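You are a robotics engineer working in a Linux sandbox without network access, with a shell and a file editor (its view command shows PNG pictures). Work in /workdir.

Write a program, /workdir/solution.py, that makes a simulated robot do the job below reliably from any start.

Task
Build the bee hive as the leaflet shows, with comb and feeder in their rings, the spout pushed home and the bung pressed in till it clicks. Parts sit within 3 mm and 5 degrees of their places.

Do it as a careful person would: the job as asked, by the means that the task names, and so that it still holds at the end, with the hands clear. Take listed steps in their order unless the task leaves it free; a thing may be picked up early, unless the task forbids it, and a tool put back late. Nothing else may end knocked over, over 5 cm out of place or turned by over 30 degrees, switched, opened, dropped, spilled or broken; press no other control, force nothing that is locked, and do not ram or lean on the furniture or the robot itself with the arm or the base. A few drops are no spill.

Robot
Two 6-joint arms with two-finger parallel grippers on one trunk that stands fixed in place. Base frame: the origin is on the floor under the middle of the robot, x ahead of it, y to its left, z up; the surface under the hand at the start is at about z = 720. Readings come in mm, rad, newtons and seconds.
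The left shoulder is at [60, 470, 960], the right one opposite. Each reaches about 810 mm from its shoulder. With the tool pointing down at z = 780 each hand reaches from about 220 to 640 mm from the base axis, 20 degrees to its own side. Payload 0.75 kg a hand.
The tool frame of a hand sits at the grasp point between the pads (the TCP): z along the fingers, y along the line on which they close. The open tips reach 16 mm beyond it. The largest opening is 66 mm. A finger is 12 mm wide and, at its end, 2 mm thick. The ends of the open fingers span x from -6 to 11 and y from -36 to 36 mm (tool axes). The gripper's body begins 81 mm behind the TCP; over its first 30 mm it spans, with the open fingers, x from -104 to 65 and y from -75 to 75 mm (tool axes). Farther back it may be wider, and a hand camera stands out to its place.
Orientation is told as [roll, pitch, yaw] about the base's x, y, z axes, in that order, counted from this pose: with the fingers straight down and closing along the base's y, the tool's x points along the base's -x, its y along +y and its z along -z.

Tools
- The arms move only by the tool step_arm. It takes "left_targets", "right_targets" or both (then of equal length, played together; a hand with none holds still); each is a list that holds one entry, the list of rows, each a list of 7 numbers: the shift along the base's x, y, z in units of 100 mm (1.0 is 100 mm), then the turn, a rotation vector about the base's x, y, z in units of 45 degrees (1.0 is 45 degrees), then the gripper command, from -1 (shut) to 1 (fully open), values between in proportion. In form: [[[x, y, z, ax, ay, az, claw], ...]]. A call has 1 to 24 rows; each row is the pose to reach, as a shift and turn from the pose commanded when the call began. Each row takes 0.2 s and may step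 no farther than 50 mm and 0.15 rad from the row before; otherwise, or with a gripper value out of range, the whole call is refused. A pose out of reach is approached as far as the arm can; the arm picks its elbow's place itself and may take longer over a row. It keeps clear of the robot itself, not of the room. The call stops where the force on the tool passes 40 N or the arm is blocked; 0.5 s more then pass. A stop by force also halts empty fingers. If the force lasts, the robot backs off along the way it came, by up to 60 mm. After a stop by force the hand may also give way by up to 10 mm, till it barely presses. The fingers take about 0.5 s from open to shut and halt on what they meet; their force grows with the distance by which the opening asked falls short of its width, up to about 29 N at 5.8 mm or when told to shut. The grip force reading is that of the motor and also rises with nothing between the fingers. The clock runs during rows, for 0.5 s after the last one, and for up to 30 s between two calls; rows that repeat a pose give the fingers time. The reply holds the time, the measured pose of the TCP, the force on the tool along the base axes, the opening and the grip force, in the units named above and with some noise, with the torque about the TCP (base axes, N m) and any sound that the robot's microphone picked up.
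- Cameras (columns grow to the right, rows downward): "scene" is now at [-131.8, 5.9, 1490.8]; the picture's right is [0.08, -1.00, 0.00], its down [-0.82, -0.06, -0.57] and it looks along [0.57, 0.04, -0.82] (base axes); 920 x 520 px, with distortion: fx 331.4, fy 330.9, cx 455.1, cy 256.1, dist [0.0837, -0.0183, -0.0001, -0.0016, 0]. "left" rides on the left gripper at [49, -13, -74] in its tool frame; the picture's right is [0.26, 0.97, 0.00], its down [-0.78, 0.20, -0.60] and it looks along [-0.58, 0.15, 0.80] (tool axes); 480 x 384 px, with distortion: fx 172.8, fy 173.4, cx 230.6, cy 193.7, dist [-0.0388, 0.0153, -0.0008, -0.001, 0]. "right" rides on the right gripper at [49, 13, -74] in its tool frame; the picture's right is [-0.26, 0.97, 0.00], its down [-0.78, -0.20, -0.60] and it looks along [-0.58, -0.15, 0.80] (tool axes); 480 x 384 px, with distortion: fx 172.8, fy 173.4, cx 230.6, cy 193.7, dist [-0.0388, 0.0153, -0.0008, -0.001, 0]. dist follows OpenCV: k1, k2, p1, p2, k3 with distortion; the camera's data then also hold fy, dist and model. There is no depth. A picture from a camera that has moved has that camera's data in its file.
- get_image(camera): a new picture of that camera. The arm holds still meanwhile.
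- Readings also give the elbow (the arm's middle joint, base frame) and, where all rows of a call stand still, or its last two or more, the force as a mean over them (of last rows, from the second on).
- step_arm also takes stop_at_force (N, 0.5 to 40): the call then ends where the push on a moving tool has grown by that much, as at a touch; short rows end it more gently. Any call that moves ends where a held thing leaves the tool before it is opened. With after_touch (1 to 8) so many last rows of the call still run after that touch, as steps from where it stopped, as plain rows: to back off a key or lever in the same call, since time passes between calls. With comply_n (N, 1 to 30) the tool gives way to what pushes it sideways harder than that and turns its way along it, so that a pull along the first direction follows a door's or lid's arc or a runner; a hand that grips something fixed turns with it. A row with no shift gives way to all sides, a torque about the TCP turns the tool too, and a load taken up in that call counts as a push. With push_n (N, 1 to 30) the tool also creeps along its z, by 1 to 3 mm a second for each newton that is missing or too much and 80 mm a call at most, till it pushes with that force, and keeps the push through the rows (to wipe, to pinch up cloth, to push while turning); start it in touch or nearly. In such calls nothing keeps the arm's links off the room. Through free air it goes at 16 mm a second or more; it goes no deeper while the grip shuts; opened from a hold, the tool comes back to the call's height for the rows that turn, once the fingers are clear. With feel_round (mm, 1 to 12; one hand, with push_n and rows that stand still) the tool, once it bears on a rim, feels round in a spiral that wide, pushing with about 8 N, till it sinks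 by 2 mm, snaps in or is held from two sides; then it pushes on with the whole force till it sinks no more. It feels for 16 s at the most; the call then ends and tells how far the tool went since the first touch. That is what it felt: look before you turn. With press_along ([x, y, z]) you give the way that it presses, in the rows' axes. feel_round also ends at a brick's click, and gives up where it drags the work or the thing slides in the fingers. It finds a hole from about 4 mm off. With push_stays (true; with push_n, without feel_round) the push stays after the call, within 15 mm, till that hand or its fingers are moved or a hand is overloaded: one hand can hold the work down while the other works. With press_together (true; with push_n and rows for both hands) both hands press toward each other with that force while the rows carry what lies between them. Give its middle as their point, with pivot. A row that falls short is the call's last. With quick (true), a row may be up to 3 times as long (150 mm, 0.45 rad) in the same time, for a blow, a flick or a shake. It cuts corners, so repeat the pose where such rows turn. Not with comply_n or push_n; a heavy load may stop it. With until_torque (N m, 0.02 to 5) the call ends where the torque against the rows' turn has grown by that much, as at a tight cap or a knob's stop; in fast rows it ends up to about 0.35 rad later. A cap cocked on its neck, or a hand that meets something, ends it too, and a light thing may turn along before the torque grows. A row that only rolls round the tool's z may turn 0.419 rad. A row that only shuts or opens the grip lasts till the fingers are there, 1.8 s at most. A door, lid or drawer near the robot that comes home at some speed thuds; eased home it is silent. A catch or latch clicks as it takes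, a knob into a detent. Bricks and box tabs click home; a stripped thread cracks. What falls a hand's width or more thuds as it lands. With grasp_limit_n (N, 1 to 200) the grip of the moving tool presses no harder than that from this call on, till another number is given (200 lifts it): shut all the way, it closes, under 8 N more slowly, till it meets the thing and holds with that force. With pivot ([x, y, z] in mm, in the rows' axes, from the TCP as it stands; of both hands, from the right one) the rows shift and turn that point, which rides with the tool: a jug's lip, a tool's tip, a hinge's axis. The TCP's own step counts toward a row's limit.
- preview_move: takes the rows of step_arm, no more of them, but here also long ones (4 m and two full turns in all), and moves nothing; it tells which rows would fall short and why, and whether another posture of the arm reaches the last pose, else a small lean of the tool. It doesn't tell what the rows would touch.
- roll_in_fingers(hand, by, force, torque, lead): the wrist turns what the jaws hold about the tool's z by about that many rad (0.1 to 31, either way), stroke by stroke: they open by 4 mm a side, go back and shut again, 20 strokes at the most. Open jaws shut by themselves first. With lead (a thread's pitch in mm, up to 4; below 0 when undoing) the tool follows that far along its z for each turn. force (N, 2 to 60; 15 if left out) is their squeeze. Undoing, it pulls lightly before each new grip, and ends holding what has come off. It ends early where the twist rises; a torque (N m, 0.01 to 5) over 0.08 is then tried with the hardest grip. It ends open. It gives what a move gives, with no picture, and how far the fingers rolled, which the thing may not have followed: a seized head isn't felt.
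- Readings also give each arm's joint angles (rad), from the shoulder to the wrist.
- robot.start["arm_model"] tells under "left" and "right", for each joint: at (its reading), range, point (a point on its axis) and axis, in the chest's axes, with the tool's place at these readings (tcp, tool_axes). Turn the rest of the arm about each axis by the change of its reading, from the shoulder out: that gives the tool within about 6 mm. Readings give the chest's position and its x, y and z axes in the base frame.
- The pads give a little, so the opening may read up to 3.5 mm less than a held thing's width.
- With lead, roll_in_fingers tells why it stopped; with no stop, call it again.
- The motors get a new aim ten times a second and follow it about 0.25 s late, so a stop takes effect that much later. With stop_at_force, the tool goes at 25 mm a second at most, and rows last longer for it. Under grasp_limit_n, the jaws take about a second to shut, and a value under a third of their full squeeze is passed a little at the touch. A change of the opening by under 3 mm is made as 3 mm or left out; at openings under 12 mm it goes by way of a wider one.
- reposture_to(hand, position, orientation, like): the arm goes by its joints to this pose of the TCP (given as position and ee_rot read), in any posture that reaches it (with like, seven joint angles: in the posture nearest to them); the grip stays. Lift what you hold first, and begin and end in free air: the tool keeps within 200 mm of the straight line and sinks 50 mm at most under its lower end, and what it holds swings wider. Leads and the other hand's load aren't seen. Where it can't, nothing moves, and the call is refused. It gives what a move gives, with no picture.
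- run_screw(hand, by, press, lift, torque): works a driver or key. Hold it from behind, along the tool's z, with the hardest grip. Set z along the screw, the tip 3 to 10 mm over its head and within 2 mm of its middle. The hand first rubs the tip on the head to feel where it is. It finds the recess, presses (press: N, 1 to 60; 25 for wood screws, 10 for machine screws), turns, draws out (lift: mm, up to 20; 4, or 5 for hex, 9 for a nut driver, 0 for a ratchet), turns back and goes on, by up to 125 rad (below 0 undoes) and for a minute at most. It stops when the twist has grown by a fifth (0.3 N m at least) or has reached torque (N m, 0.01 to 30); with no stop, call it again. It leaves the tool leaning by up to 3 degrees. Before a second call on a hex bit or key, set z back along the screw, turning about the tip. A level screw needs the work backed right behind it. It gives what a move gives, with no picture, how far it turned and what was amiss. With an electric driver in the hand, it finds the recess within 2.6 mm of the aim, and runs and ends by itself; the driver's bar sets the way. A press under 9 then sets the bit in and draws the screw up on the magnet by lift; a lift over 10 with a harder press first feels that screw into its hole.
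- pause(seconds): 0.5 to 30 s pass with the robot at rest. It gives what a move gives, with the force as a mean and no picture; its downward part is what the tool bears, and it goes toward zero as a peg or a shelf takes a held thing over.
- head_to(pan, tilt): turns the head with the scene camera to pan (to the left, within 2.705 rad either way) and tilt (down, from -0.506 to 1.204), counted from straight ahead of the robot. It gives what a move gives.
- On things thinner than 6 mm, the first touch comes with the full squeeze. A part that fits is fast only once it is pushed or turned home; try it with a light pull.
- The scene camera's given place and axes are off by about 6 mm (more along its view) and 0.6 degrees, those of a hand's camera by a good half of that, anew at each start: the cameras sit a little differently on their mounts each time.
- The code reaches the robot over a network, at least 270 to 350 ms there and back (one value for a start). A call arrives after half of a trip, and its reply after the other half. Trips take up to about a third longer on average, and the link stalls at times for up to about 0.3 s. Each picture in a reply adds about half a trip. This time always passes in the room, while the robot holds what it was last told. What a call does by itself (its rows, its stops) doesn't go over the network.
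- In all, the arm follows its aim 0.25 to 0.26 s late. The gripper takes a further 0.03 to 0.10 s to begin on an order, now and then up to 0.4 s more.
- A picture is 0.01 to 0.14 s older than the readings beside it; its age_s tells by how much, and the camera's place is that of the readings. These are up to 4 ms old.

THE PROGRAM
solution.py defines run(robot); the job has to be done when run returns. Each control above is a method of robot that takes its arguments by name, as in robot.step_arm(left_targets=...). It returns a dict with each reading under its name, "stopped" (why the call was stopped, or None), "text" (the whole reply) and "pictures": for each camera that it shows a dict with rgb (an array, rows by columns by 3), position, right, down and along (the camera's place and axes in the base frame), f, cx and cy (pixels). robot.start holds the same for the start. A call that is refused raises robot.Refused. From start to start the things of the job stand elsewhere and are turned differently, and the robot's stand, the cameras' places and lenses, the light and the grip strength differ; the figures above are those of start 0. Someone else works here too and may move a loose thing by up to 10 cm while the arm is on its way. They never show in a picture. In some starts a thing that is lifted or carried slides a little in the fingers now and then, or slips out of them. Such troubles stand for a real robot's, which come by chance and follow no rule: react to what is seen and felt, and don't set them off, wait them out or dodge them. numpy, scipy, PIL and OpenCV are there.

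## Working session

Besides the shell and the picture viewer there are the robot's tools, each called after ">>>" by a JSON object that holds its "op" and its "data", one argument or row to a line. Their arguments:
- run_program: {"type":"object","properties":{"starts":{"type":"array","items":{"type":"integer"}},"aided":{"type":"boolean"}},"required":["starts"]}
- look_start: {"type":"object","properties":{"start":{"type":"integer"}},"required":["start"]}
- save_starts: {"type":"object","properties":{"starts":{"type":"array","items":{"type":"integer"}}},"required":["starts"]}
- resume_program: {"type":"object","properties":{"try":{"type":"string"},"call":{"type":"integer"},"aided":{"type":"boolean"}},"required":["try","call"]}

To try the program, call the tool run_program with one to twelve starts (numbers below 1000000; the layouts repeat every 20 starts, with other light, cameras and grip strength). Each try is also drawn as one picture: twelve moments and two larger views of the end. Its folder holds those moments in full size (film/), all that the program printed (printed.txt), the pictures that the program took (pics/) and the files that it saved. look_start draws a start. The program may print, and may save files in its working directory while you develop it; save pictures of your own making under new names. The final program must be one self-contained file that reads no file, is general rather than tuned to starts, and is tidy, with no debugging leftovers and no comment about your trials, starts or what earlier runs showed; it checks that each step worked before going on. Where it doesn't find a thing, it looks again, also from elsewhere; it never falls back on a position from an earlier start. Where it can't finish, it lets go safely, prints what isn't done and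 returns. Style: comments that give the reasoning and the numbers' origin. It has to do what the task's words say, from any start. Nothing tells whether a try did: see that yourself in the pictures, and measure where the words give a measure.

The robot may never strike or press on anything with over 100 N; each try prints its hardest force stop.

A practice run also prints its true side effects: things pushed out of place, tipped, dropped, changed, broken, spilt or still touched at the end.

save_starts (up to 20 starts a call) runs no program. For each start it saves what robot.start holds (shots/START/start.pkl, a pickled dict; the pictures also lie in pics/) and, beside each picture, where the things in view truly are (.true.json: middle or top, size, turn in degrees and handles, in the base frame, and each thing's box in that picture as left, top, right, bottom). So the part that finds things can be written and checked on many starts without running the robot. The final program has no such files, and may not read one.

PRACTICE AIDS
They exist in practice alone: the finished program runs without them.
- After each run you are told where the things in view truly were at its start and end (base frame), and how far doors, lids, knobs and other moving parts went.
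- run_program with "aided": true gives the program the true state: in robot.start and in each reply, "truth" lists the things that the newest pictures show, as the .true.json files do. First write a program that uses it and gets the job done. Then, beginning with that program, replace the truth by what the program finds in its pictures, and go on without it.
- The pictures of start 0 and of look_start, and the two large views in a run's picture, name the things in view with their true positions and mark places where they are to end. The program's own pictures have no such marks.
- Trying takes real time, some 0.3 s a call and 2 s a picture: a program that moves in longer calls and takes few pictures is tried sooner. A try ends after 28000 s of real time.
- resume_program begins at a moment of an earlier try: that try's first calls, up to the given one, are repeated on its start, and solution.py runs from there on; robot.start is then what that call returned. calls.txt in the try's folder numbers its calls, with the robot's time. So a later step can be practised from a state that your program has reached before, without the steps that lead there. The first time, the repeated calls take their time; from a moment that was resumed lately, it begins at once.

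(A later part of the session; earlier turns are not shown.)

>>> {"op": "run_program", "data": {
  "starts": [23,24,27,28,32,34,35,36,37,38,39,40],
  "aided": true
}}

```text
start 23: the program ran to its end; ended at 540 s after 238 calls; force stops 0; side effects: hive super1 is still touched; picture: runs/025_start23/film.png
truly, at the start (base frame, mm): hive floor middle [496.0, -38.0, 738.0], turned -20.0 degrees; wax comb middle [564.0, 322.0, 744.0], turned -179.0 degrees; blue brood frame middle [440.0, 357.0, 763.0], turned -118.0 degrees; entrance spout middle [399.0, 191.0, 739.0], turned -90.0 degrees; green riser frame middle [561.0, 186.0, 756.0], turned -90.0 degrees; yellow honey frame middle [566.0, -228.0, 753.0], turned -90.0 degrees; yellow honey frame middle [410.0, -327.0, 753.0], turned -96.0 degrees; orange feeder middle [499.0, -491.0, 734.0], turned -118.0 degrees; hive lid middle [565.0, -388.0, 744.0], turned -90.0 degrees; cork bung middle [375.0, -82.0, 734.0], turned 140.0 degrees; brood board middle [486.0, 266.0, 735.0], turned -90.0 degrees; honey board middle [491.0, -307.0, 735.0], turned -90.0 degrees
truly, at the end (base frame, mm): hive floor middle [390.0, -2.0, 738.0], turned -142.0 degrees; blue brood frame middle [399.0, -15.0, 781.0], turned -142.0 degrees; entrance spout middle [357.0, 39.0, 768.0], turned -142.0 degrees; green riser frame middle [399.0, -15.0, 834.0], turned -142.0 degrees; yellow honey frame middle [571.0, -222.0, 799.0], turned -89.0 degrees; yellow honey frame middle [399.0, -14.0, 876.0], turned 38.0 degrees; orange feeder middle [499.0, -491.0, 734.0], turned -118.0 degrees; hive lid middle [565.0, -388.0, 744.0], turned -90.0 degrees; cork bung middle [372.0, -191.0, 742.0], turned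 140.0 degrees; honey board middle [491.0, -307.0, 735.0], turned -90.0 degrees; bee hive leaflet middle [806.0, -2.0, 853.0], turned -94.0 degrees
truly, parts that move: corn mill crank turns from 0 (shut) to 360 (open) degrees: -0 at the start, -0 to -0 on the way, -0 at the end
Setback: the second yellow frame slips from the fingers
real 709 s, cpu 56 s, calls 238 |  free_hands
    self.put_back(side, name)
    ~~~~~~~~~~~~~^^^^^^^^^^^^
  File "solution.py", line 2142, in put_back
    goals = [source] * (source[2, 3] < TABLE_Z + FLOOR_H)
            ~~~~~~~~~^~~~~~~~~~~~~~~~~~~~~~~~~~~~~~~~~~~~
TypeError: can't multiply sequence by non-int of type 'numpy.bool'

start 24: the program ran to its end; ended at 769 s after 348 calls; force stops 0; side effects: none; picture: runs/025_start24/film.png
truly, at the start (base frame, mm): hive floor middle [413.0, -52.0, 738.0], turned 79.0 degrees; wax comb middle [574.0, 292.0, 744.0], turned -175.0 degrees; blue brood frame middle [395.0, 329.0, 763.0], turned 23.0 degrees; entrance spout middle [357.0, 177.0, 739.0], turned -95.0 degrees; green riser frame middle [477.0, 137.0, 756.0], turned -94.0 degrees; yellow honey frame middle [514.0, -255.0, 753.0], turned -173.0 degrees; yellow honey frame middle [356.0, -454.0, 753.0], turned -90.0 degrees; orange feeder middle [370.0, -172.0, 734.0], turned -176.0 degrees; hive lid middle [514.0, -455.0, 744.0], turned -90.0 degrees; cork bung middle [279.0, -101.0, 734.0], turned 81.0 degrees; honey board middle [440.0, -375.0, 735.0], turned -90.0 degrees; brood board middle [451.0, 244.0, 735.0], turned -95.0 degrees
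truly, at the end (base frame, mm): hive floor middle [361.0, -57.0, 738.0], turned -143.0 degrees; blue brood frame middle [370.0, -69.0, 781.0], turned -143.0 degrees; entrance spout middle [330.0, -14.0, 768.0], turned -144.0 degrees; green riser frame middle [371.0, -69.0, 834.0], turned -143.0 degrees; yellow honey frame middle [371.0, -70.0, 916.0], turned -143.0 degrees; yellow honey frame middle [371.0, -69.0, 876.0], turned 37.0 degrees; hive lid middle [371.0, -70.0, 947.0], turned 37.0 degrees; cork bung middle [371.0, -70.0, 949.0], turned 105.0 degrees; corn mill crank middle [460.0, -779.0, 905.0], turned to -0.0 degrees (shut 0.0, open 360.0); honey board middle [440.0, -375.0, 735.0], turned -90.0 degrees
truly, parts that move: corn mill crank turns from 0 (shut) to 360 (open) degrees: -0 at the start, -0 to -0 on the way, -0 at the end
The hive is built.
real 1099 s, cpu 82 s, calls 348 | [347]   miss bung [ 0.1  0.  -0.5] 0.29

start 27: the program ran to its end; ended at 899 s after 385 calls; force stops 0; side effects: none; picture: runs/025_start27/film.png
truly, at the start (base frame, mm): hive floor middle [507.0, -41.0, 738.0], turned 29.0 degrees; wax comb middle [603.0, 289.0, 744.0], turned 19.0 degrees; blue brood frame middle [395.0, 275.0, 763.0], turned -60.0 degrees; entrance spout middle [414.0, 150.0, 739.0], turned -87.0 degrees; green riser frame middle [576.0, 154.0, 756.0], turned -87.0 degrees; yellow honey frame middle [570.0, -235.0, 753.0], turned -90.0 degrees; yellow honey frame middle [412.0, -395.0, 753.0], turned -90.0 degrees; orange feeder middle [345.0, -194.0, 742.0], turned 92.0 degrees; hive lid middle [570.0, -395.0, 744.0], turned -90.0 degrees; cork bung middle [310.0, -392.0, 734.0], turned -150.0 degrees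; honey board middle [495.0, -315.0, 735.0], turned -90.0 degrees; brood board middle [497.0, 230.0, 735.0], turned -87.0 degrees
truly, at the end (base frame, mm): hive floor middle [406.0, -30.0, 738.0], turned -145.0 degrees; blue brood frame middle [414.0, -43.0, 781.0], turned -145.0 degrees; entrance spout middle [375.0, 14.0, 768.0], turned -145.0 degrees; green riser frame middle [414.0, -43.0, 834.0], turned -145.0 degrees; yellow honey frame middle [415.0, -43.0, 876.0], turned -145.0 degrees; yellow honey frame middle [415.0, -43.0, 916.0], turned 35.0 degrees; hive lid middle [415.0, -43.0, 947.0], turned 35.0 degrees; cork bung middle [415.0, -43.0, 949.0], turned 12.0 degrees; corn mill crank middle [510.0, -729.0, 905.0], turned to -0.0 degrees (shut 0.0, open 360.0); honey board middle [495.0, -315.0, 735.0], turned -90.0 degrees
truly, parts that move: corn mill crank turns from 0 (shut) to 360 (open) degrees: -0 at the start, -0 to -0 on the way, -0 at the end
Setback: the right arm stopped in row 12 (right hand): the held thing left the tool; the commanded pose is now the measured one
Setback: the spout is not where it was
Setback: the right arm stopped in row 9 (right hand): the held thing left the tool; the commanded pose is now the measured one
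The hive is built.
real 1218 s, cpu 100 s, calls 385 | [384]   miss bung [ 0.2  0.  -0.9] 0.63

start 28: the program ran to its end; ended at 820 s after 365 calls; force stops 0; side effects: none; picture: runs/025_start28/film.png
truly, at the start (base frame, mm): hive floor middle [511.0, -92.0, 738.0], turned 154.0 degrees; wax comb middle [570.0, 260.0, 744.0], turned -120.0 degrees; blue brood frame middle [396.0, 310.0, 763.0], turned 171.0 degrees; entrance spout middle [390.0, 149.0, 739.0], turned -99.0 degrees; green riser frame middle [553.0, 141.0, 756.0], turned 161.0 degrees; yellow honey frame middle [571.0, -332.0, 753.0], turned -88.0 degrees; yellow honey frame middle [420.0, -498.0, 753.0], turned -88.0 degrees; orange feeder middle [678.0, -165.0, 734.0], turned 82.0 degrees; hive lid middle [586.0, -553.0, 744.0], turned 3.0 degrees; cork bung middle [329.0, -109.0, 734.0], turned -179.0 degrees; brood board middle [488.0, 211.0, 735.0], turned -99.0 degrees; honey board middle [499.0, -415.0, 735.0], turned -88.0 degrees
truly, at the end (base frame, mm): hive floor middle [411.0, -104.0, 738.0], turned -144.0 degrees; blue brood frame middle [420.0, -116.0, 781.0], turned -144.0 degrees; entrance spout middle [380.0, -60.0, 768.0], turned -145.0 degrees; green riser frame middle [420.0, -117.0, 834.0], turned -144.0 degrees; yellow honey frame middle [421.0, -117.0, 916.0], turned -143.0 degrees; yellow honey frame middle [421.0, -117.0, 876.0], turned 36.0 degrees; hive lid middle [421.0, -117.0, 947.0], turned 36.0 degrees; cork bung middle [420.0, -117.0, 949.0], turned 160.0 degrees; corn mill crank middle [510.0, -779.0, 905.0], turned to -0.0 degrees (shut 0.0, open 360.0); honey board middle [499.0, -415.0, 735.0], turned -88.0 degrees
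truly, parts that move: corn mill crank turns from 0 (shut) to 360 (open) degrees: -0 at the start, -0 to -0 on the way, -0 at the end
The hive is built.
real 1145 s, cpu 86 s, calls 365 | [364]   miss bung [-0.2 -0.2 -0.7] 0.70

start 32: the program ran to its end; ended at 790 s after 363 calls; force stops 0; side effects: none; picture: runs/025_start32/film.png
truly, at the start (base frame, mm): hive floor middle [553.0, -52.0, 738.0], turned -80.0 degrees; wax comb middle [628.0, 258.0, 744.0], turned 99.0 degrees; blue brood frame middle [412.0, 363.0, 762.0], turned 93.0 degrees; entrance spout middle [425.0, 120.0, 739.0], turned -91.0 degrees; green riser frame middle [587.0, 113.0, 756.0], turned -91.0 degrees; yellow honey frame middle [402.0, -293.0, 753.0], turned 161.0 degrees; yellow honey frame middle [398.0, -559.0, 753.0], turned 87.0 degrees; orange feeder middle [366.0, -121.0, 734.0], turned 28.0 degrees; hive lid middle [563.0, -482.0, 744.0], turned -90.0 degrees; cork bung middle [565.0, -191.0, 734.0], turned -162.0 degrees; honey board middle [487.0, -403.0, 735.0], turned -90.0 degrees; brood board middle [513.0, 194.0, 735.0], turned -91.0 degrees; corn mill crank middle [510.0, -779.0, 905.0], turned to -0.0 degrees (shut 0.0, open 360.0)
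truly, at the end (base frame, mm): hive floor middle [415.0, -93.0, 738.0], turned -148.0 degrees; blue brood frame middle [423.0, -106.0, 781.0], turned -148.0 degrees; entrance spout middle [386.0, -48.0, 768.0], turned -148.0 degrees; green riser frame middle [423.0, -106.0, 834.0], turned -148.0 degrees; yellow honey frame middle [424.0, -106.0, 876.0], turned -148.0 degrees; yellow honey frame middle [423.0, -107.0, 916.0], turned -147.0 degrees; hive lid middle [424.0, -107.0, 947.0], turned 33.0 degrees; cork bung middle [424.0, -107.0, 949.0], turned -160.0 degrees; corn mill crank middle [510.0, -779.0, 905.0], turned to -0.0 degrees (shut 0.0, open 360.0); honey board middle [487.0, -403.0, 735.0], turned -90.0 degrees
truly, parts that move: corn mill crank turns from 0 (shut) to 360 (open) degrees: -0 at the start, -0 to -0 on the way, -0 at the end
The hive is built.
real 1086 s, cpu 82 s, calls 363 | [362]   miss bung [ 0.1  0.1 -0.9] 0.34

start 34: the program ran to its end; ended at 478 s after 209 calls; force stops 0; side effects: hive spout is still touched; picture: runs/025_start34/film.png
truly, at the start (base frame, mm): hive floor middle [511.0, 12.0, 738.0], turned 142.0 degrees; wax comb middle [615.0, 411.0, 744.0], turned -91.0 degrees; blue brood frame middle [491.0, 430.0, 763.0], turned 74.0 degrees; entrance spout middle [450.0, 258.0, 739.0], turned -91.0 degrees; green riser frame middle [605.0, 221.0, 756.0], turned 85.0 degrees; yellow honey frame middle [492.0, -217.0, 753.0], turned -36.0 degrees; yellow honey frame middle [431.0, -408.0, 753.0], turned -139.0 degrees; orange feeder middle [373.0, 30.0, 734.0], turned 90.0 degrees; hive lid middle [625.0, -425.0, 743.0], turned 11.0 degrees; cork bung middle [374.0, 86.0, 734.0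], turned 54.0 degrees; honey board middle [545.0, -265.0, 735.0], turned -90.0 degrees; brood board middle [538.0, 332.0, 735.0], turned -91.0 degrees
truly, at the end (base frame, mm): hive floor middle [469.0, 16.0, 738.0], turned -143.0 degrees; wax comb middle [479.0, 5.0, 762.0], turned -128.0 degrees; blue brood frame middle [477.0, 4.0, 781.0], turned -143.0 degrees; entrance spout middle [424.0, 77.0, 809.0], turned -142.0 degrees; green riser frame middle [605.0, 221.0, 756.0], turned 85.0 degrees; yellow honey frame middle [492.0, -217.0, 753.0], turned -36.0 degrees; yellow honey frame middle [431.0, -408.0, 753.0], turned -139.0 degrees; orange feeder middle [507.0, 206.0, 742.0], turned 131.0 degrees; hive lid middle [625.0, -425.0, 743.0], turned 11.0 degrees; cork bung middle [614.0, -278.0, 742.0], turned 14.0 degrees; brood board middle [539.0, 332.0, 735.0], turned -91.0 degrees; honey board middle [545.0, -265.0, 735.0], turned -90.0 degrees; corn mill crank middle [560.0, -679.0, 905.0], turned to -0.0 degrees (shut 0.0, open 360.0); bee hive leaflet middle [823.0, -35.0, 853.0], turned -92.0 degrees
truly, parts that move: corn mill crank turns from 0 (shut) to 360 (open) degrees: -0 at the start, -0 to -0 on the way, -0 at the end
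Setback: the spout does not find the entrance
real 628 s, cpu 55 s, calls 209 |  free_hands
    self.put_back(side, name)
    ~~~~~~~~~~~~~^^^^^^^^^^^^
  File "solution.py", line 2142, in put_back
    goals = [source] * (source[2, 3] < TABLE_Z + FLOOR_H)
            ~~~~~~~~~^~~~~~~~~~~~~~~~~~~~~~~~~~~~~~~~~~~~
TypeError: can't multiply sequence by non-int of type 'numpy.bool'

start 35: the program ran to its end; ended at 1003 s after 417 calls; force stops 0; side effects: none; picture: runs/025_start35/film.png
truly, at the start (base frame, mm): hive floor middle [487.0, -39.0, 738.0], turned 60.0 degrees; wax comb middle [596.0, 345.0, 744.0], turned 102.0 degrees; blue brood frame middle [377.0, 354.0, 763.0], turned 82.0 degrees; entrance spout middle [413.0, 171.0, 739.0], turned -95.0 degrees; green riser frame middle [534.0, 182.0, 756.0], turned -71.0 degrees; yellow honey frame middle [569.0, -243.0, 753.0], turned -91.0 degrees; yellow honey frame middle [370.0, -353.0, 753.0], turned -20.0 degrees; orange feeder middle [368.0, -225.0, 742.0], turned 84.0 degrees; hive lid middle [566.0, -403.0, 744.0], turned -91.0 degrees; cork bung middle [343.0, -134.0, 734.0], turned -167.0 degrees; brood board middle [505.0, 239.0, 735.0], turned -95.0 degrees; honey board middle [493.0, -322.0, 735.0], turned -91.0 degrees
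truly, at the end (base frame, mm): hive floor middle [414.0, -49.0, 738.0], turned -150.0 degrees; blue brood frame middle [422.0, -62.0, 781.0], turned -150.0 degrees; entrance spout middle [387.0, -2.0, 768.0], turned -150.0 degrees; green riser frame middle [421.0, -61.0, 834.0], turned -150.0 degrees; yellow honey frame middle [422.0, -61.0, 876.0], turned 30.0 degrees; yellow honey frame middle [422.0, -61.0, 916.0], turned 30.0 degrees; hive lid middle [422.0, -60.0, 947.0], turned 30.0 degrees; cork bung middle [391.0, -181.0, 742.0], turned -123.0 degrees; corn mill crank middle [510.0, -729.0, 905.0], turned to -0.0 degrees (shut 0.0, open 360.0); honey board middle [493.0, -322.0, 735.0], turned -91.0 degrees
truly, parts that move: corn mill crank turns from 0 (shut) to 360 (open) degrees: -0 at the start, -0 to -0 on the way, -0 at the end; mailer left outer wall turns from 90 (shut) to 0 (open) degrees: 0 at the start, 0 to 0 on the way, 0 at the end; mailer left inner wall turns from 90 (shut) to 0 (open) degrees: 0 at the start, 0 to 0 on the way, 0 at the end
Setback: the left arm stopped in row 6 (left hand): the held thing left the tool; the commanded pose is now the measured one
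Setback: the right arm stopped in row 6 (right hand): the held thing left the tool; the commanded pose is now the measured one
Setback: the right arm stopped in row 12 (right hand): the held thing left the tool; the commanded pose is now the measured one
Setback: the fingers missed the bung
Setback: no way to grasp the bung
Setback: no way to grasp the bung
Setback: no way to grasp the bung
Setback: no way to grasp the bung
Not done: the bung
real 1329 s, cpu 135 s, calls 417 | [416] SETBACK no way to grasp the bung

start 36: the program ran to its end; ended at 1147 s after 470 calls; force stops 2, the hardest at 41 N; side effects: none; picture: runs/025_start36/film.png
truly, at the start (base frame, mm): hive floor middle [542.0, 76.0, 738.0], turned -97.0 degrees; wax comb middle [585.0, 377.0, 744.0], turned 110.0 degrees; blue brood frame middle [463.0, 426.0, 763.0], turned 6.0 degrees; entrance spout middle [382.0, 264.0, 739.0], turned -95.0 degrees; green riser frame middle [497.0, 267.0, 756.0], turned 84.0 degrees; yellow honey frame middle [563.0, -100.0, 753.0], turned 157.0 degrees; yellow honey frame middle [390.0, -316.0, 753.0], turned -94.0 degrees; orange feeder middle [415.0, -164.0, 742.0], turned 168.0 degrees; hive lid middle [589.0, -348.0, 742.0], turned -168.0 degrees; cork bung middle [306.0, -128.0, 734.0], turned -55.0 degrees; brood board middle [475.0, 331.0, 735.0], turned -95.0 degrees; honey board middle [505.0, -175.0, 735.0], turned -92.0 degrees
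truly, at the end (base frame, mm): hive floor middle [407.0, 79.0, 738.0], turned -136.0 degrees; blue brood frame middle [417.0, 68.0, 781.0], turned -136.0 degrees; entrance spout middle [369.0, 117.0, 768.0], turned -136.0 degrees; green riser frame middle [417.0, 69.0, 834.0], turned 44.0 degrees; yellow honey frame middle [416.0, 69.0, 916.0], turned -136.0 degrees; yellow honey frame middle [417.0, 69.0, 876.0], turned -136.0 degrees; hive lid middle [416.0, 69.0, 947.0], turned 44.0 degrees; cork bung middle [414.0, 95.0, 960.0], turned -28.0 degrees; corn mill crank middle [510.0, -629.0, 905.0], turned to -0.0 degrees (shut 0.0, open 360.0); brood board middle [475.0, 331.0, 735.0], turned -95.0 degrees
truly, parts that move: corn mill crank turns from 0 (shut) to 360 (open) degrees: -0 at the start, -0 to -0 on the way, -0 at the end
Setback: the left arm stopped in row 14 (left hand): the force on the tool passed its limit at 41 N (the readings are from after the stop); the commanded pose is now the measured one
Setback: the left arm stopped in row 5 (left hand): the force on the tool passed its limit at 40 N (the readings are from after the stop); the commanded pose is now the measured one
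Setback: no way to grasp the bung
Setback: no way to grasp the bung
Setback: no way to grasp the bung
Setback: no way to grasp the bung
Not done: the bung
real 1637 s, cpu 118 s, calls 470 | [469] SETBACK no way to grasp the bung

start 37: the program ran to its end; ended at 864 s after 381 calls; force stops 0; side effects: none; picture: runs/025_start37/film.png
truly, at the start (base frame, mm): hive floor middle [507.0, -79.0, 738.0], turned 89.0 degrees; wax comb middle [579.0, 233.0, 744.0], turned -5.0 degrees; blue brood frame middle [472.0, 339.0, 763.0], turned 2.0 degrees; entrance spout middle [387.0, 139.0, 739.0], turned -97.0 degrees; green riser frame middle [494.0, 92.0, 756.0], turned -103.0 degrees; yellow honey frame middle [566.0, -299.0, 753.0], turned -90.0 degrees; yellow honey frame middle [386.0, -448.0, 753.0], turned -38.0 degrees; orange feeder middle [646.0, -158.0, 734.0], turned 102.0 degrees; hive lid middle [567.0, -459.0, 744.0], turned -90.0 degrees; cork bung middle [447.0, -191.0, 734.0], turned 49.0 degrees; honey board middle [491.0, -379.0, 735.0], turned -90.0 degrees; brood board middle [483.0, 204.0, 735.0], turned -97.0 degrees
truly, at the end (base frame, mm): hive floor middle [398.0, -77.0, 738.0], turned -141.0 degrees; blue brood frame middle [407.0, -89.0, 781.0], turned -141.0 degrees; entrance spout middle [364.0, -35.0, 768.0], turned -143.0 degrees; green riser frame middle [408.0, -89.0, 834.0], turned -141.0 degrees; yellow honey frame middle [408.0, -89.0, 916.0], turned 38.0 degrees; yellow honey frame middle [408.0, -89.0, 876.0], turned 39.0 degrees; hive lid middle [409.0, -89.0, 947.0], turned 38.0 degrees; cork bung middle [409.0, -89.0, 949.0], turned 72.0 degrees; corn mill crank middle [510.0, -779.0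, 905.0], turned to -0.0 degrees (shut 0.0, open 360.0); honey board middle [492.0, -379.0, 735.0], turned -90.0 degrees
truly, parts that move: corn mill crank turns from 0 (shut) to 360 (open) degrees: -0 at the start, -0 to -0 on the way, -0 at the end
Setback: the right arm stopped in row 6 (right hand): the held thing left the tool; the commanded pose is now the measured one
Setback: the right arm stopped in row 10 (right hand): the held thing left the tool; the commanded pose is now the measured one
The hive is built.
real 1151 s, cpu 87 s, calls 381 | [380]   miss bung [-0.   0.  -0.5] 0.29

start 38: the program ran to its end; ended at 212 s after 79 calls; force stops 0; side effects: none; picture: runs/025_start38/film.png
truly, at the start (base frame, mm): hive floor middle [420.0, -157.0, 738.0], turned 106.0 degrees; wax comb middle [540.0, 239.0, 744.0], turned 83.0 degrees; blue brood frame middle [408.0, 266.0, 763.0], turned 56.0 degrees; entrance spout middle [341.0, 70.0, 739.0], turned -99.0 degrees; green riser frame middle [475.0, 32.0, 756.0], turned -1.0 degrees; yellow honey frame middle [507.0, -368.0, 753.0], turned -91.0 degrees; yellow honey frame middle [348.0, -591.0, 753.0], turned -164.0 degrees; orange feeder middle [296.0, -336.0, 742.0], turned -108.0 degrees; hive lid middle [504.0, -528.0, 744.0], turned -91.0 degrees; cork bung middle [581.0, -207.0, 734.0], turned -175.0 degrees; honey board middle [430.0, -447.0, 735.0], turned -91.0 degrees; brood board middle [439.0, 130.0, 735.0], turned -99.0 degrees
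truly, at the end (base frame, mm): hive floor middle [348.0, -143.0, 738.0], turned -156.0 degrees; wax comb middle [540.0, 239.0, 744.0], turned 83.0 degrees; blue brood frame middle [408.0, 266.0, 763.0], turned 56.0 degrees; entrance spout middle [341.0, 70.0, 739.0], turned -99.0 degrees; green riser frame middle [475.0, 32.0, 756.0], turned -1.0 degrees; yellow honey frame middle [507.0, -368.0, 753.0], turned -91.0 degrees; yellow honey frame middle [348.0, -591.0, 753.0], turned -164.0 degrees; orange feeder middle [296.0, -336.0, 742.0], turned -108.0 degrees; hive lid middle [504.0, -528.0, 744.0], turned -91.0 degrees; cork bung middle [581.0, -207.0, 734.0], turned -175.0 degrees; honey board middle [430.0, -447.0, 735.0], turned -91.0 degrees; corn mill crank middle [460.0, -829.0, 905.0], turned to -0.0 degrees (shut 0.0, open 360.0)
truly, parts that move: corn mill crank turns from 0 (shut) to 360 (open) degrees: -0 at the start, -0 to -0 on the way, -0 at the end
Setback: no way to grasp the comb
Setback: no way to grasp the comb
Setback: no way to grasp the comb
Setback: no way to grasp the comb
Setback: no way to grasp the comb
Setback: no way to grasp the comb
Not done: the comb, the blue frame, the spout, the green frame, the first yellow frame, the second yellow frame, the feeder, the lid, the bung
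real 273 s, cpu 44 s, calls 79 | [78] SETBACK no way to grasp the comb

start 39: the program ran to its end; ended at 861 s after 369 calls; force stops 0; side effects: none; picture: runs/025_start39/film.png
truly, at the start (base frame, mm): hive floor middle [541.0, 11.0, 738.0], turned 91.0 degrees; wax comb middle [597.0, 307.0, 744.0], turned -166.0 degrees; blue brood frame middle [427.0, 382.0, 763.0], turned -18.0 degrees; entrance spout middle [399.0, 187.0, 739.0], turned -93.0 degrees; green riser frame middle [560.0, 174.0, 756.0], turned -93.0 degrees; yellow honey frame middle [570.0, -235.0, 753.0], turned -90.0 degrees; yellow honey frame middle [382.0, -481.0, 752.0], turned 135.0 degrees; orange feeder middle [423.0, -94.0, 734.0], turned 43.0 degrees; hive lid middle [569.0, -420.0, 744.0], turned -179.0 degrees; cork bung middle [588.0, -97.0, 734.0], turned 143.0 degrees; brood board middle [490.0, 258.0, 735.0], turned -93.0 degrees; honey board middle [495.0, -315.0, 735.0], turned -90.0 degrees
truly, at the end (base frame, mm): hive floor middle [410.0, -27.0, 738.0], turned -142.0 degrees; blue brood frame middle [419.0, -39.0, 781.0], turned -142.0 degrees; entrance spout middle [377.0, 15.0, 768.0], turned -142.0 degrees; green riser frame middle [419.0, -39.0, 834.0], turned -142.0 degrees; yellow honey frame middle [419.0, -39.0, 876.0], turned -142.0 degrees; yellow honey frame middle [419.0, -38.0, 916.0], turned -142.0 degrees; hive lid middle [419.0, -38.0, 947.0], turned -142.0 degrees; cork bung middle [419.0, -38.0, 949.0], turned 139.0 degrees; corn mill crank middle [510.0, -729.0, 905.0], turned to -0.0 degrees (shut 0.0, open 360.0); honey board middle [495.0, -315.0, 735.0], turned -90.0 degrees
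truly, parts that move: corn mill crank turns from 0 (shut) to 360 (open) degrees: -0 at the start, -0 to -0 on the way, -0 at the end
The hive is built.
real 1237 s, cpu 91 s, calls 369 | [368]   miss bung [-0.2 -0.1 -0.9] 0.52

start 40: the program ran to its end; ended at 380 s after 166 calls; force stops 0; side effects: hive brood is still touched; picture: runs/025_start40/film.png
truly, at the start (base frame, mm): hive floor middle [509.0, 53.0, 738.0], turned 38.0 degrees; wax comb middle [582.0, 379.0, 744.0], turned 74.0 degrees; blue brood frame middle [426.0, 515.0, 762.0], turned 117.0 degrees; entrance spout middle [403.0, 266.0, 739.0], turned -92.0 degrees; green riser frame middle [565.0, 257.0, 756.0], turned -92.0 degrees; yellow honey frame middle [556.0, -146.0, 753.0], turned -89.0 degrees; yellow honey frame middle [401.0, -309.0, 753.0], turned -89.0 degrees; orange feeder middle [348.0, 22.0, 734.0], turned -127.0 degrees; hive lid middle [558.0, -346.0, 744.0], turned -101.0 degrees; cork bung middle [333.0, -184.0, 742.0], turned -111.0 degrees; honey board middle [483.0, -227.0, 735.0], turned -89.0 degrees; brood board middle [492.0, 339.0, 735.0], turned -92.0 degrees
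truly, at the end (base frame, mm): hive floor middle [393.0, 64.0, 738.0], turned -132.0 degrees; wax comb middle [405.0, 55.0, 762.0], turned 15.0 degrees; blue brood frame middle [408.0, 47.0, 852.0], turned -133.0 degrees; entrance spout middle [403.0, 266.0, 739.0], turned -92.0 degrees; green riser frame middle [515.0, 255.0, 756.0], turned -73.0 degrees; yellow honey frame middle [556.0, -146.0, 753.0], turned -89.0 degrees; yellow honey frame middle [401.0, -309.0, 753.0], turned -89.0 degrees; orange feeder middle [398.0, 365.0, 742.0], turned -86.0 degrees; hive lid middle [558.0, -346.0, 744.0], turned -101.0 degrees; cork bung middle [333.0, -184.0, 742.0], turned -111.0 degrees; brood board middle [492.0, 339.0, 735.0], turned -92.0 degrees; corn mill crank middle [510.0, -629.0, 905.0], turned to -0.0 degrees (shut 0.0, open 360.0); honey board middle [483.0, -227.0, 735.0], turned -89.0 degrees; bee hive leaflet middle [815.0, 49.0, 853.0], turned -87.0 degrees
truly, parts that move: corn mill crank turns from 0 (shut) to 360 (open) degrees: -0 at the start, -0 to -0 on the way, -0 at the end
Setback: the blue frame does not go into its place
real 526 s, cpu 40 s, calls 166 |  free_hands
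    self.put_back(side, name)
    ~~~~~~~~~~~~~^^^^^^^^^^^^
  File "solution.py", line 2142, in put_back
    goals = [source] * (source[2, 3] < TABLE_Z + FLOOR_H)
            ~~~~~~~~~^~~~~~~~~~~~~~~~~~~~~~~~~~~~~~~~~~~~
TypeError: can't multiply sequence by non-int of type 'numpy.bool'
```

```bash
cd /workdir/dev; cat n.sh; cat t2.py; cat rp.py; for s in 23 24 27 28 32 34 35 36 37 38 39 40; do echo == $s; grep -E "SETBACK|STOPPED|SOUND" ../runs/025_start$s/notes.txt | cut -c1-170; done
```

```text
#!/bin/bash
# n.sh RUN [a b] [all]: notes without the successful tracks
f=$(ls -d /workdir/runs/$1*)/notes.txt
if [ "$4" = all ]; then grep -v " scene " $f; else grep -v "track scene" $f | grep -v "track.* ok " | grep -v "settle.*True" | grep -v "FAIL met 0.00"; fi | awk -F'[][]' -v a=${2:-0} -v b=${3:-9999} '$2>=a && $2<=b' | sed 's/ r \[0. 0. 0.\] \[0. 0. 0.\]//' | cut -c1-150
"""t2.py run a b side names...: truth per call (parts relative to the floor's ring, in its axes)"""
from lib import *
R=Run(sys.argv[1]); a,b=int(sys.argv[2]),int(sys.argv[3]); S=sys.argv[4]; inv_={v:k for k,v in NAMES.items()}
last=None
for e in R.log:
    if e['kind']=='call' and a<=e['n']<=b:
        rep=e['rep']; tr={t['name']:t for t in rep.get('truth',[])}; out=''
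        if 'hive floor' in tr:
            f=tr['hive floor']; F=shift(*f['centre'][:2],0)@turn(Z,f['yaw'])@shift(0,15,0); out+='floor %s y%d t%d'%(np.round(F[:2,3],1),f['yaw'],f['tilt'])
        for k in sys.argv[5:]:
            for t in rep.get('truth',[]):
                if k in t['name']: out+=' | %s %s y%d t%d'%(k,np.round(apply(inv(F),np.array(t['centre'])),1),wrap(t['yaw']-f['yaw']),t['tilt'])
        if e['f']=='get_image' and out==last: continue
        last=out
        print(e['n'],e['f'][:4],e['kw'].get('camera','')[:1],out,*(['|',rep[S+'_position'],rep[S+'_opening'],rep[S+'_wrist_force'],rep.get('heard') or ''] if S+'_position' in rep else []))
"""rp.py run n[:name] ... : replays tracks; red = prior, green = result"""
from lib import *
R=Run(sys.argv[1]); full='-f' in sys.argv; tiles=[]
for a in [a for a in sys.argv[2:] if a!='-f']:
    n,_,nm=a.partition(':'); p=R.pic(int(n))
    for e in R.tracks:
        if e['n']==int(n) and nm in e['name']:
            w=R.world(e); name=e['name']; cam=p.camera+' camera'; T0=w.relative(cam,name)[0]; ok=w.track(p,name); T=w.relative(cam,name)[0]; si=w.sight(p,name)
            if not ok and e['T'] is not None: T=e['T']
            pts=p.pixels(apply(T,SHAPES[name].skin)); pts=pts[p.within(pts)]
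            if len(pts)==0: continue
            c=(pts.min(0)+pts.max(0))/2; h=max((pts.max(0)-pts.min(0)).max()*.6,25); size=480
            if full: c=p.size/2; h=p.size[0]/2; size=720
            k=size/2/h; M=np.array([[k,0,size/2-c[0]*k],[0,k,size/2-c[1]*k]])
            im=cv2.warpAffine(p.rgb[:,:,::-1].astype(np.uint8),M,(size,size),flags=cv2.INTER_CUBIC)
            for TT,col in ((T0,(0,0,255)),(T,(0,255,0))):
                for u in p.pixels(apply(TT,si.edges(TT)[0][:,:3])): cv2.circle(im,tuple(int(round(x*8)) for x in M@np.r_[u,1]),9,col,-1,cv2.LINE_AA,3)
            cv2.putText(im,f'{n} {p.camera} {name} {ok}',(4,16),0,.5,(255,255,255),1); tiles.append(im)
k=2 if full else 3
while len(tiles)%k and len(tiles)>k: tiles.append(tiles[0]*0)
cv2.imwrite('/workdir/dev/v.png',np.vstack([np.hstack(tiles[i:i+k]) for i in range(0,len(tiles),k)]))
== 23
[236] SETBACK the second yellow frame slips from the fingers
== 24
[331] SOUND heard: snap
== 27
[44] STOPPED stopped in row 12 (right hand): the held thing left the tool; the commanded pose is now the measured one
[44] SETBACK the right arm stopped in row 12 (right hand): the held thing left the tool; the commanded pose is now the measured one
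[137] SETBACK the spout is not where it was
[262] SOUND heard: thud
[262] STOPPED stopped in row 9 (right hand): the held thing left the tool; the commanded pose is now the measured one
[262] SETBACK the right arm stopped in row 9 (right hand): the held thing left the tool; the commanded pose is now the measured one
[379] SOUND heard: snap
== 28
[260] SETBACK no way to grasp the feeder
[359] SOUND heard: snap
== 32
[347] SOUND heard: snap
== 34
[205] SETBACK the spout does not find the entrance
== 35
[112] STOPPED stopped in row 6 (left hand): the held thing left the tool; the commanded pose is now the measured one
[112] SETBACK the left arm stopped in row 6 (left hand): the held thing left the tool; the commanded pose is now the measured one
[318] STOPPED stopped in row 6 (right hand): the held thing left the tool; the commanded pose is now the measured one
[318] SETBACK the right arm stopped in row 6 (right hand): the held thing left the tool; the commanded pose is now the measured one
[376] SOUND heard: thud
[376] STOPPED stopped in row 12 (right hand): the held thing left the tool; the commanded pose is now the measured one
[376] SETBACK the right arm stopped in row 12 (right hand): the held thing left the tool; the commanded pose is now the measured one
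[397] SETBACK the fingers missed the bung
[404] SETBACK no way to grasp the bung
[404] SETBACK no way to grasp the bung
[408] SETBACK no way to grasp the bung
[408] SETBACK no way to grasp the bung
[412] SETBACK no way to grasp the bung
[412] SETBACK no way to grasp the bung
[416] SETBACK no way to grasp the bung
[416] SETBACK no way to grasp the bung
== 36
[288] SETBACK no way to grasp the lid
[288] SETBACK no way to grasp the lid
[339] SETBACK no clear way for the left arm
[371] STOPPED stopped in row 14 (left hand): the force on the tool passed its limit at 41 N (the readings are from after the stop); the commanded pose is now the measured
[371] SETBACK the left arm stopped in row 14 (left hand): the force on the tool passed its limit at 41 N (the readings are from after the stop); the commanded pose is now
[391] STOPPED stopped in row 5 (left hand): the force on the tool passed its limit at 40 N (the readings are from after the stop); the commanded pose is now the measured 
[391] SETBACK the left arm stopped in row 5 (left hand): the force on the tool passed its limit at 40 N (the readings are from after the stop); the commanded pose is now 
[436] SETBACK no way to grasp the bung
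[436] SETBACK no way to grasp the bung
[459] SETBACK no way to grasp the bung
[459] SETBACK no way to grasp the bung
[464] SETBACK no way to grasp the bung
[464] SETBACK no way to grasp the bung
[469] SETBACK no way to grasp the bung
[469] SETBACK no way to grasp the bung
== 37
[240] SOUND heard: thud
[240] STOPPED stopped in row 6 (right hand): the held thing left the tool; the commanded pose is now the measured one
[240] SETBACK the right arm stopped in row 6 (right hand): the held thing left the tool; the commanded pose is now the measured one
[312] SOUND heard: thud
[312] STOPPED stopped in row 10 (right hand): the held thing left the tool; the commanded pose is now the measured one
[312] SETBACK the right arm stopped in row 10 (right hand): the held thing left the tool; the commanded pose is now the measured one
[364] SOUND heard: snap
== 38
[59] SETBACK no way to grasp the comb
[59] SETBACK no way to grasp the comb
[62] SETBACK no way to grasp the comb
[62] SETBACK no way to grasp the comb
[66] SETBACK no way to grasp the comb
[66] SETBACK no way to grasp the comb
[70] SETBACK no way to grasp the comb
[70] SETBACK no way to grasp the comb
[74] SETBACK no way to grasp the comb
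[74] SETBACK no way to grasp the comb
[78] SETBACK no way to grasp the comb
[78] SETBACK no way to grasp the comb
== 39
[363] SOUND heard: snap
== 40
[163] SETBACK the blue frame does not go into its place
```

```bash
cd /workdir/dev; ./n.sh 025_start35 355 420; python3 t2.py 025_start35 360 410 right bung
```

```text
[355]   to_go lid [-0.8  1.2  1.4]
[356]   miss lid [0.2 0.2 0.5] 0.69
[357] grip right (30,) 30.40 0.00
[359]   track right green frame FAIL met 0.39 sc 0.00 sh 0.08 chi -1
[360]   miss lid [ 0.2 -0.9  0.9] 2.22
[363]   search scene bung [(0.26, [414.0, -194.0, 724.0], 1), (0.25, [412.0, -195.0, 724.0], 1)]
[363] === step 11 ('bung',) t=854 cpu=104
[365]   to_go bung [  -6.5 -161.8 -204. ]
[365] plan bung right G [-0.  0. 34.] z [-0.06  0.34 -0.94] goal [417. -37. 936.]
[372] grip right (0, 200) 26.50 32.80
[376] SOUND heard: thud
[376] STOPPED stopped in row 12 (right hand): the held thing left the tool; the commanded pose is now the measured one
[376] SETBACK the right arm stopped in row 12 (right hand): the held thing left the tool; the commanded pose is now the measured one
[377]   to_go bung [  -0.3 -151.5  101.2]
[378] grip right (14.0,) 14.00 0.10
[382]   search scene bung [(0.28, [385.0, -180.0, 724.0], 1), (0.24, [672.0, 137.0, 724.0], 1)]
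[382] === step 11 ('bung',) t=898 cpu=108
[384]   track right bung FAIL met 0.28 sc 0.29 sh 1.00 chi -1
[384]   search right bung [(0.23, [386.0, -179.0, 724.0], 1), (0.23, [380.0, -181.0, 724.0], 1)]
[384]   track right bung FAIL met 0.26 sc 0.29 sh 1.00 chi -1
[384]   track right bung FAIL met 0.27 sc 0.28 sh 1.00 chi -1
[386]   search scene bung [(0.36, [406.0, 52.0, 748.0], 1), (0.35, [405.0, 53.0, 748.0], 1)]
[388]   to_go bung [   5.2   95.9 -196.7]
[388] plan bung left G [ 0.  3. 33.] z [-0.11 -0.63 -0.77] goal [416. -36. 936.]
[390]   track left bung FAIL met 0.21 sc 0.33 sh 1.00 chi -1
[390]   search left bung [(0.23, [453.0, 81.0, 724.0], 1), (0.23, [453.0, 80.0, 724.0], 1)]
[396]   settle left False [3.3 2.  3.1]
[397] grip left (0, 200) 0.00 26.10
[397] SETBACK the fingers missed the bung
[399] grip left (14.0,) 14.00 0.60
[402] === step 11 ('bung',) t=946 cpu=116
[404]   to_go bung [  11.1   70.3 -203.6]
[404] SETBACK no way to grasp the bung
[404] SETBACK no way to grasp the bung
[406] === step 11 ('bung',) t=958 cpu=119
[408]   track left bung FAIL met 0.25 sc 0.28 sh 0.67 chi -1
[408]   search left bung [(0.38, [433.0, 38.0, 748.0], 1), (0.34, [438.0, 40.0, 748.0], 1)]
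[408]   to_go bung [  17.4   70.3 -181.7]
[408] SETBACK no way to grasp the bung
[408] SETBACK no way to grasp the bung
[410] === step 11 ('bung',) t=972 cpu=123
[412]   track left lid FAIL met 0.34 sc 0.05 sh 0.74 chi -1
[412]   track left second yellow frame FAIL met 0.36 sc 0.13 sh 0.18 chi -1
[412]   track left first yellow frame FAIL met 0.26 sc 0.02 sh 0.21 chi -1
[412]   track left lid FAIL met 0.44 sc 0.06 sh 0.80 chi 35 r [11.2 20.6  0.9] [ 1.4 -0.1  1.5]
[412]   track left second yellow frame FAIL met 0.31 sc 0.14 sh 0.20 chi -1
[412]   track left first yellow frame FAIL met 0.42 sc 0.12 sh 0.16 chi -1
[412]   track left bung FAIL met 0.18 sc 0.14 sh 0.63 chi -1
[412]   search left bung [(0.4, [422.0, 46.0, 748.0], 1), (0.39, [422.0, 46.0, 748.0], 1)]
[412]   to_go bung [   7.3   69.  -187.9]
[412] SETBACK no way to grasp the bung
[412] SETBACK no way to grasp the bung
[414] === step 11 ('bung',) t=987 cpu=129
[416]   track left second yellow frame FAIL met 0.22 sc 0.00 sh 0.08 chi -1
[416]   track left first yellow frame FAIL met 0.13 sc 0.01 sh 0.12 chi -1
[416]   track left second yellow frame FAIL met 0.57 sc 0.01 sh 0.07 chi -1
[416]   track left first yellow frame FAIL met 0.42 sc 0.07 sh 0.05 chi -1
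[416]   track left bung FAIL met 0.39 sc 0.43 sh 0.79 chi 60 r [-7.   2.5 -9.8] [10.1 -0.6 -8.4]
[416]   search left bung [(0.37, [414.0, 40.0, 748.0], 1), (0.35, [411.0, 43.0, 748.0], 1)]
[416]   to_go bung [ -22.7   54.6 -190.4]
[416] SETBACK no way to grasp the bung
[416] SETBACK no way to grasp the bung
360 get_ l floor [422.  -37.2] y-152 t0 | bung [ 80.7 134.6 742. ] y-15 t0
361 step  floor [422.  -37.2] y-152 t0 | bung [ 80.7 134.6 742. ] y-15 t0 | [442.1, -78.6, 1001.1] 30.4 [1.3, 0.1, -1.6] 
362 step  floor [422.  -37.2] y-152 t0 | bung [ 80.7 134.6 742. ] y-15 t0 | [279.2, -462.9, 1082.7] 30.4 [2.8, 0.2, 1.0] 
364 step  floor [422.  -37.2] y-152 t0 | bung [ 80.7 134.6 742. ] y-15 t0 | [441.0, -205.9, 803.8] 65.9 [-2.8, -1.1, 1.6] 
366 step  floor [422.  -37.2] y-152 t0 | bung [ 80.7 134.6 742. ] y-15 t0 | [422.6, -211.7, 813.0] 48.0 [3.9, 1.8, -2.1] 
368 step  floor [422.  -37.2] y-152 t0 | bung [ 80.7 134.6 742. ] y-15 t0 | [421.2, -201.6, 788.0] 48.0 [-3.0, -1.7, 1.9] 
369 step  floor [422.  -37.2] y-152 t0 | bung [ 80.7 134.6 742. ] y-15 t0 | [420.8, -193.3, 765.1] 48.0 [-1.8, -0.8, 1.9] 
370 step  floor [422.  -37.2] y-152 t0 | bung [ 80.7 134.6 742. ] y-15 t0 | [420.7, -192.8, 764.5] 48.0 [-0.9, -2.0, 0.0] 
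371 step  floor [422.  -37.2] y-152 t0 | bung [ 80.7 134.6 742. ] y-15 t0 | [419.7, -193.3, 763.8] 48.0 [-1.7, -0.3, 0.8] 
372 step  floor [422.  -37.2] y-152 t0 | bung [ 82.9 134.6 742. ] y-15 t0 | [418.0, -193.1, 764.0] 26.5 [-2.3, -1.8, 1.1] 
373 step  floor [422.  -37.2] y-152 t0 | bung [ 82. 135. 765.] y-15 t1 | [418.2, -193.0, 787.0] 26.5 [0.0, 0.3, -2.0] 
374 step  floor [422.  -37.2] y-152 t0 | bung [ 80.7 134.6 767. ] y-15 t0 | [419.1, -192.2, 789.2] 26.5 [1.0, -0.6, -2.5] 
376 step  floor [422.  -37.2] y-152 t0 | bung [ 94.9 112.4 742. ] y29 t90 | [412.8, -186.7, 1072.9] 0.0 [-0.6, -0.3, -1.2] thud
377 paus  floor [422.  -37.2] y-152 t0 | bung [ 94.9 112.4 742. ] y29 t90 | [412.8, -186.6, 1073.0] 0.0 [0.3, -0.2, -0.5] 
378 step  floor [422.  -37.2] y-152 t0 | bung [ 94.9 112.4 742. ] y29 t90 | [412.7, -186.3, 1073.1] 14.0 [0.6, 0.6, 1.6] 
379 step  floor [422.  -37.2] y-152 t0 | bung [ 94.9 112.4 742. ] y29 t90 | [411.4, -187.9, 1110.4] 14.0 [-4.3, -2.0, -1.7] 
380 step  floor [422.  -37.2] y-152 t0 | bung [ 94.9 112.4 742. ] y29 t90 | [411.7, -187.6, 1110.8] 14.0 [-3.5, -2.5, -1.5] 
381 step  floor [422.  -37.2] y-152 t0 | bung [ 94.9 112.4 742. ] y29 t90 | [280.9, -463.4, 1083.4] 14.0 [2.9, -0.4, 1.2] 
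383 step  floor [422.  -37.2] y-152 t0 | bung [ 94.9 112.4 742. ] y29 t90 | [392.6, -192.8, 802.3] 65.9 [-0.7, -0.1, 1.9] 
385 step  floor [422.  -37.2] y-152 t0 | bung [ 94.9 112.4 742. ] y29 t90 | [284.9, -463.1, 1085.6] 65.9 [0.0, 0.8, -0.6] 
387 step  floor [422.  -37.2] y-152 t0 | bung [ 94.9 112.4 742. ] y29 t90 | [285.0, -463.3, 1086.6] 65.9 [1.0, -0.5, -0.7] 
389 step  floor [422.  -37.2] y-152 t0 | bung [ 94.9 112.4 742. ] y29 t90 | [285.0, -463.4, 1087.1] 65.9 [-0.2, -0.1, -0.6] 
391 step  floor [422.  -37.2] y-152 t0 | bung [ 94.9 112.4 742. ] y29 t90 | [285.0, -463.6, 1087.4] 65.9 [0.2, 0.5, -0.9] 
392 step  floor [422.  -37.2] y-152 t0 | bung [ 94.9 112.4 742. ] y29 t90 | [285.0, -463.7, 1087.5] 65.9 [1.0, -0.3, -0.5] 
393 step  floor [422.8 -38.4] y-153 t0 | bung [ 93.1 112.6 742. ] y30 t90 | [285.0, -463.7, 1087.6] 65.9 [0.2, 0.3, -1.5] 
394 step  floor [422.8 -39.4] y-153 t0 | bung [ 92.6 111.8 742. ] y30 t90 | [285.0, -463.7, 1087.6] 65.9 [0.0, 0.6, -0.2] 
395 step  floor [422.8 -39.4] y-153 t0 | bung [ 92.6 111.8 742. ] y30 t90 | [285.0, -463.8, 1087.7] 65.9 [0.6, 0.3, -0.3] 
396 step  floor [422.8 -39.4] y-153 t0 | bung [ 92.6 111.8 742. ] y30 t90 | [285.0, -463.8, 1087.8] 65.9 [0.9, -0.1, -0.3] 
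397 step  floor [421.5 -62. ] y-150 t0 | bung [ 85.9  87.8 742. ] y27 t90 | [284.9, -463.8, 1087.8] 65.9 [0.4, 0.7, 0.1] 
398 paus  floor [421.5 -62. ] y-150 t0 | bung [ 85.9  87.8 742. ] y27 t90 | [284.9, -463.8, 1087.9] 65.9 [0.6, 0.2, -1.4] 
399 step  floor [421.5 -62. ] y-150 t0 | bung [ 85.9  87.8 742. ] y27 t90 | [284.9, -463.8, 1087.9] 65.9 [1.0, 0.5, -0.1] 
400 step  floor [421.5 -62. ] y-150 t0 | bung [ 85.9  87.8 742. ] y27 t90 | [284.8, -463.9, 1088.0] 65.9 [0.9, 0.5, -0.6] 
401 step  floor [421.5 -62. ] y-150 t0 | bung [ 85.9  87.8 742. ] y27 t90 | [284.8, -463.9, 1088.1] 65.9 [0.4, -0.2, 0.6] 
403 step  floor [421.5 -62. ] y-150 t0 | bung [ 85.9  87.8 742. ] y27 t90 | [284.7, -464.0, 1088.3] 65.9 [0.5, -0.8, 0.1] 
405 step  floor [421.5 -62. ] y-150 t0 | bung [ 85.9  87.8 742. ] y27 t90 | [284.7, -464.0, 1088.3] 65.9 [0.3, 0.1, 0.3] 
407 step  floor [421.5 -62. ] y-150 t0 | bung [ 85.9  87.8 742. ] y27 t90 | [284.7, -464.0, 1088.3] 65.9 [1.0, 0.7, 0.1] 
409 step  floor [421.5 -62. ] y-150 t0 | bung [ 85.9  87.8 742. ] y27 t90 | [284.7, -464.0, 1088.3] 65.9 [0.2, 0.5, -0.6] 
```

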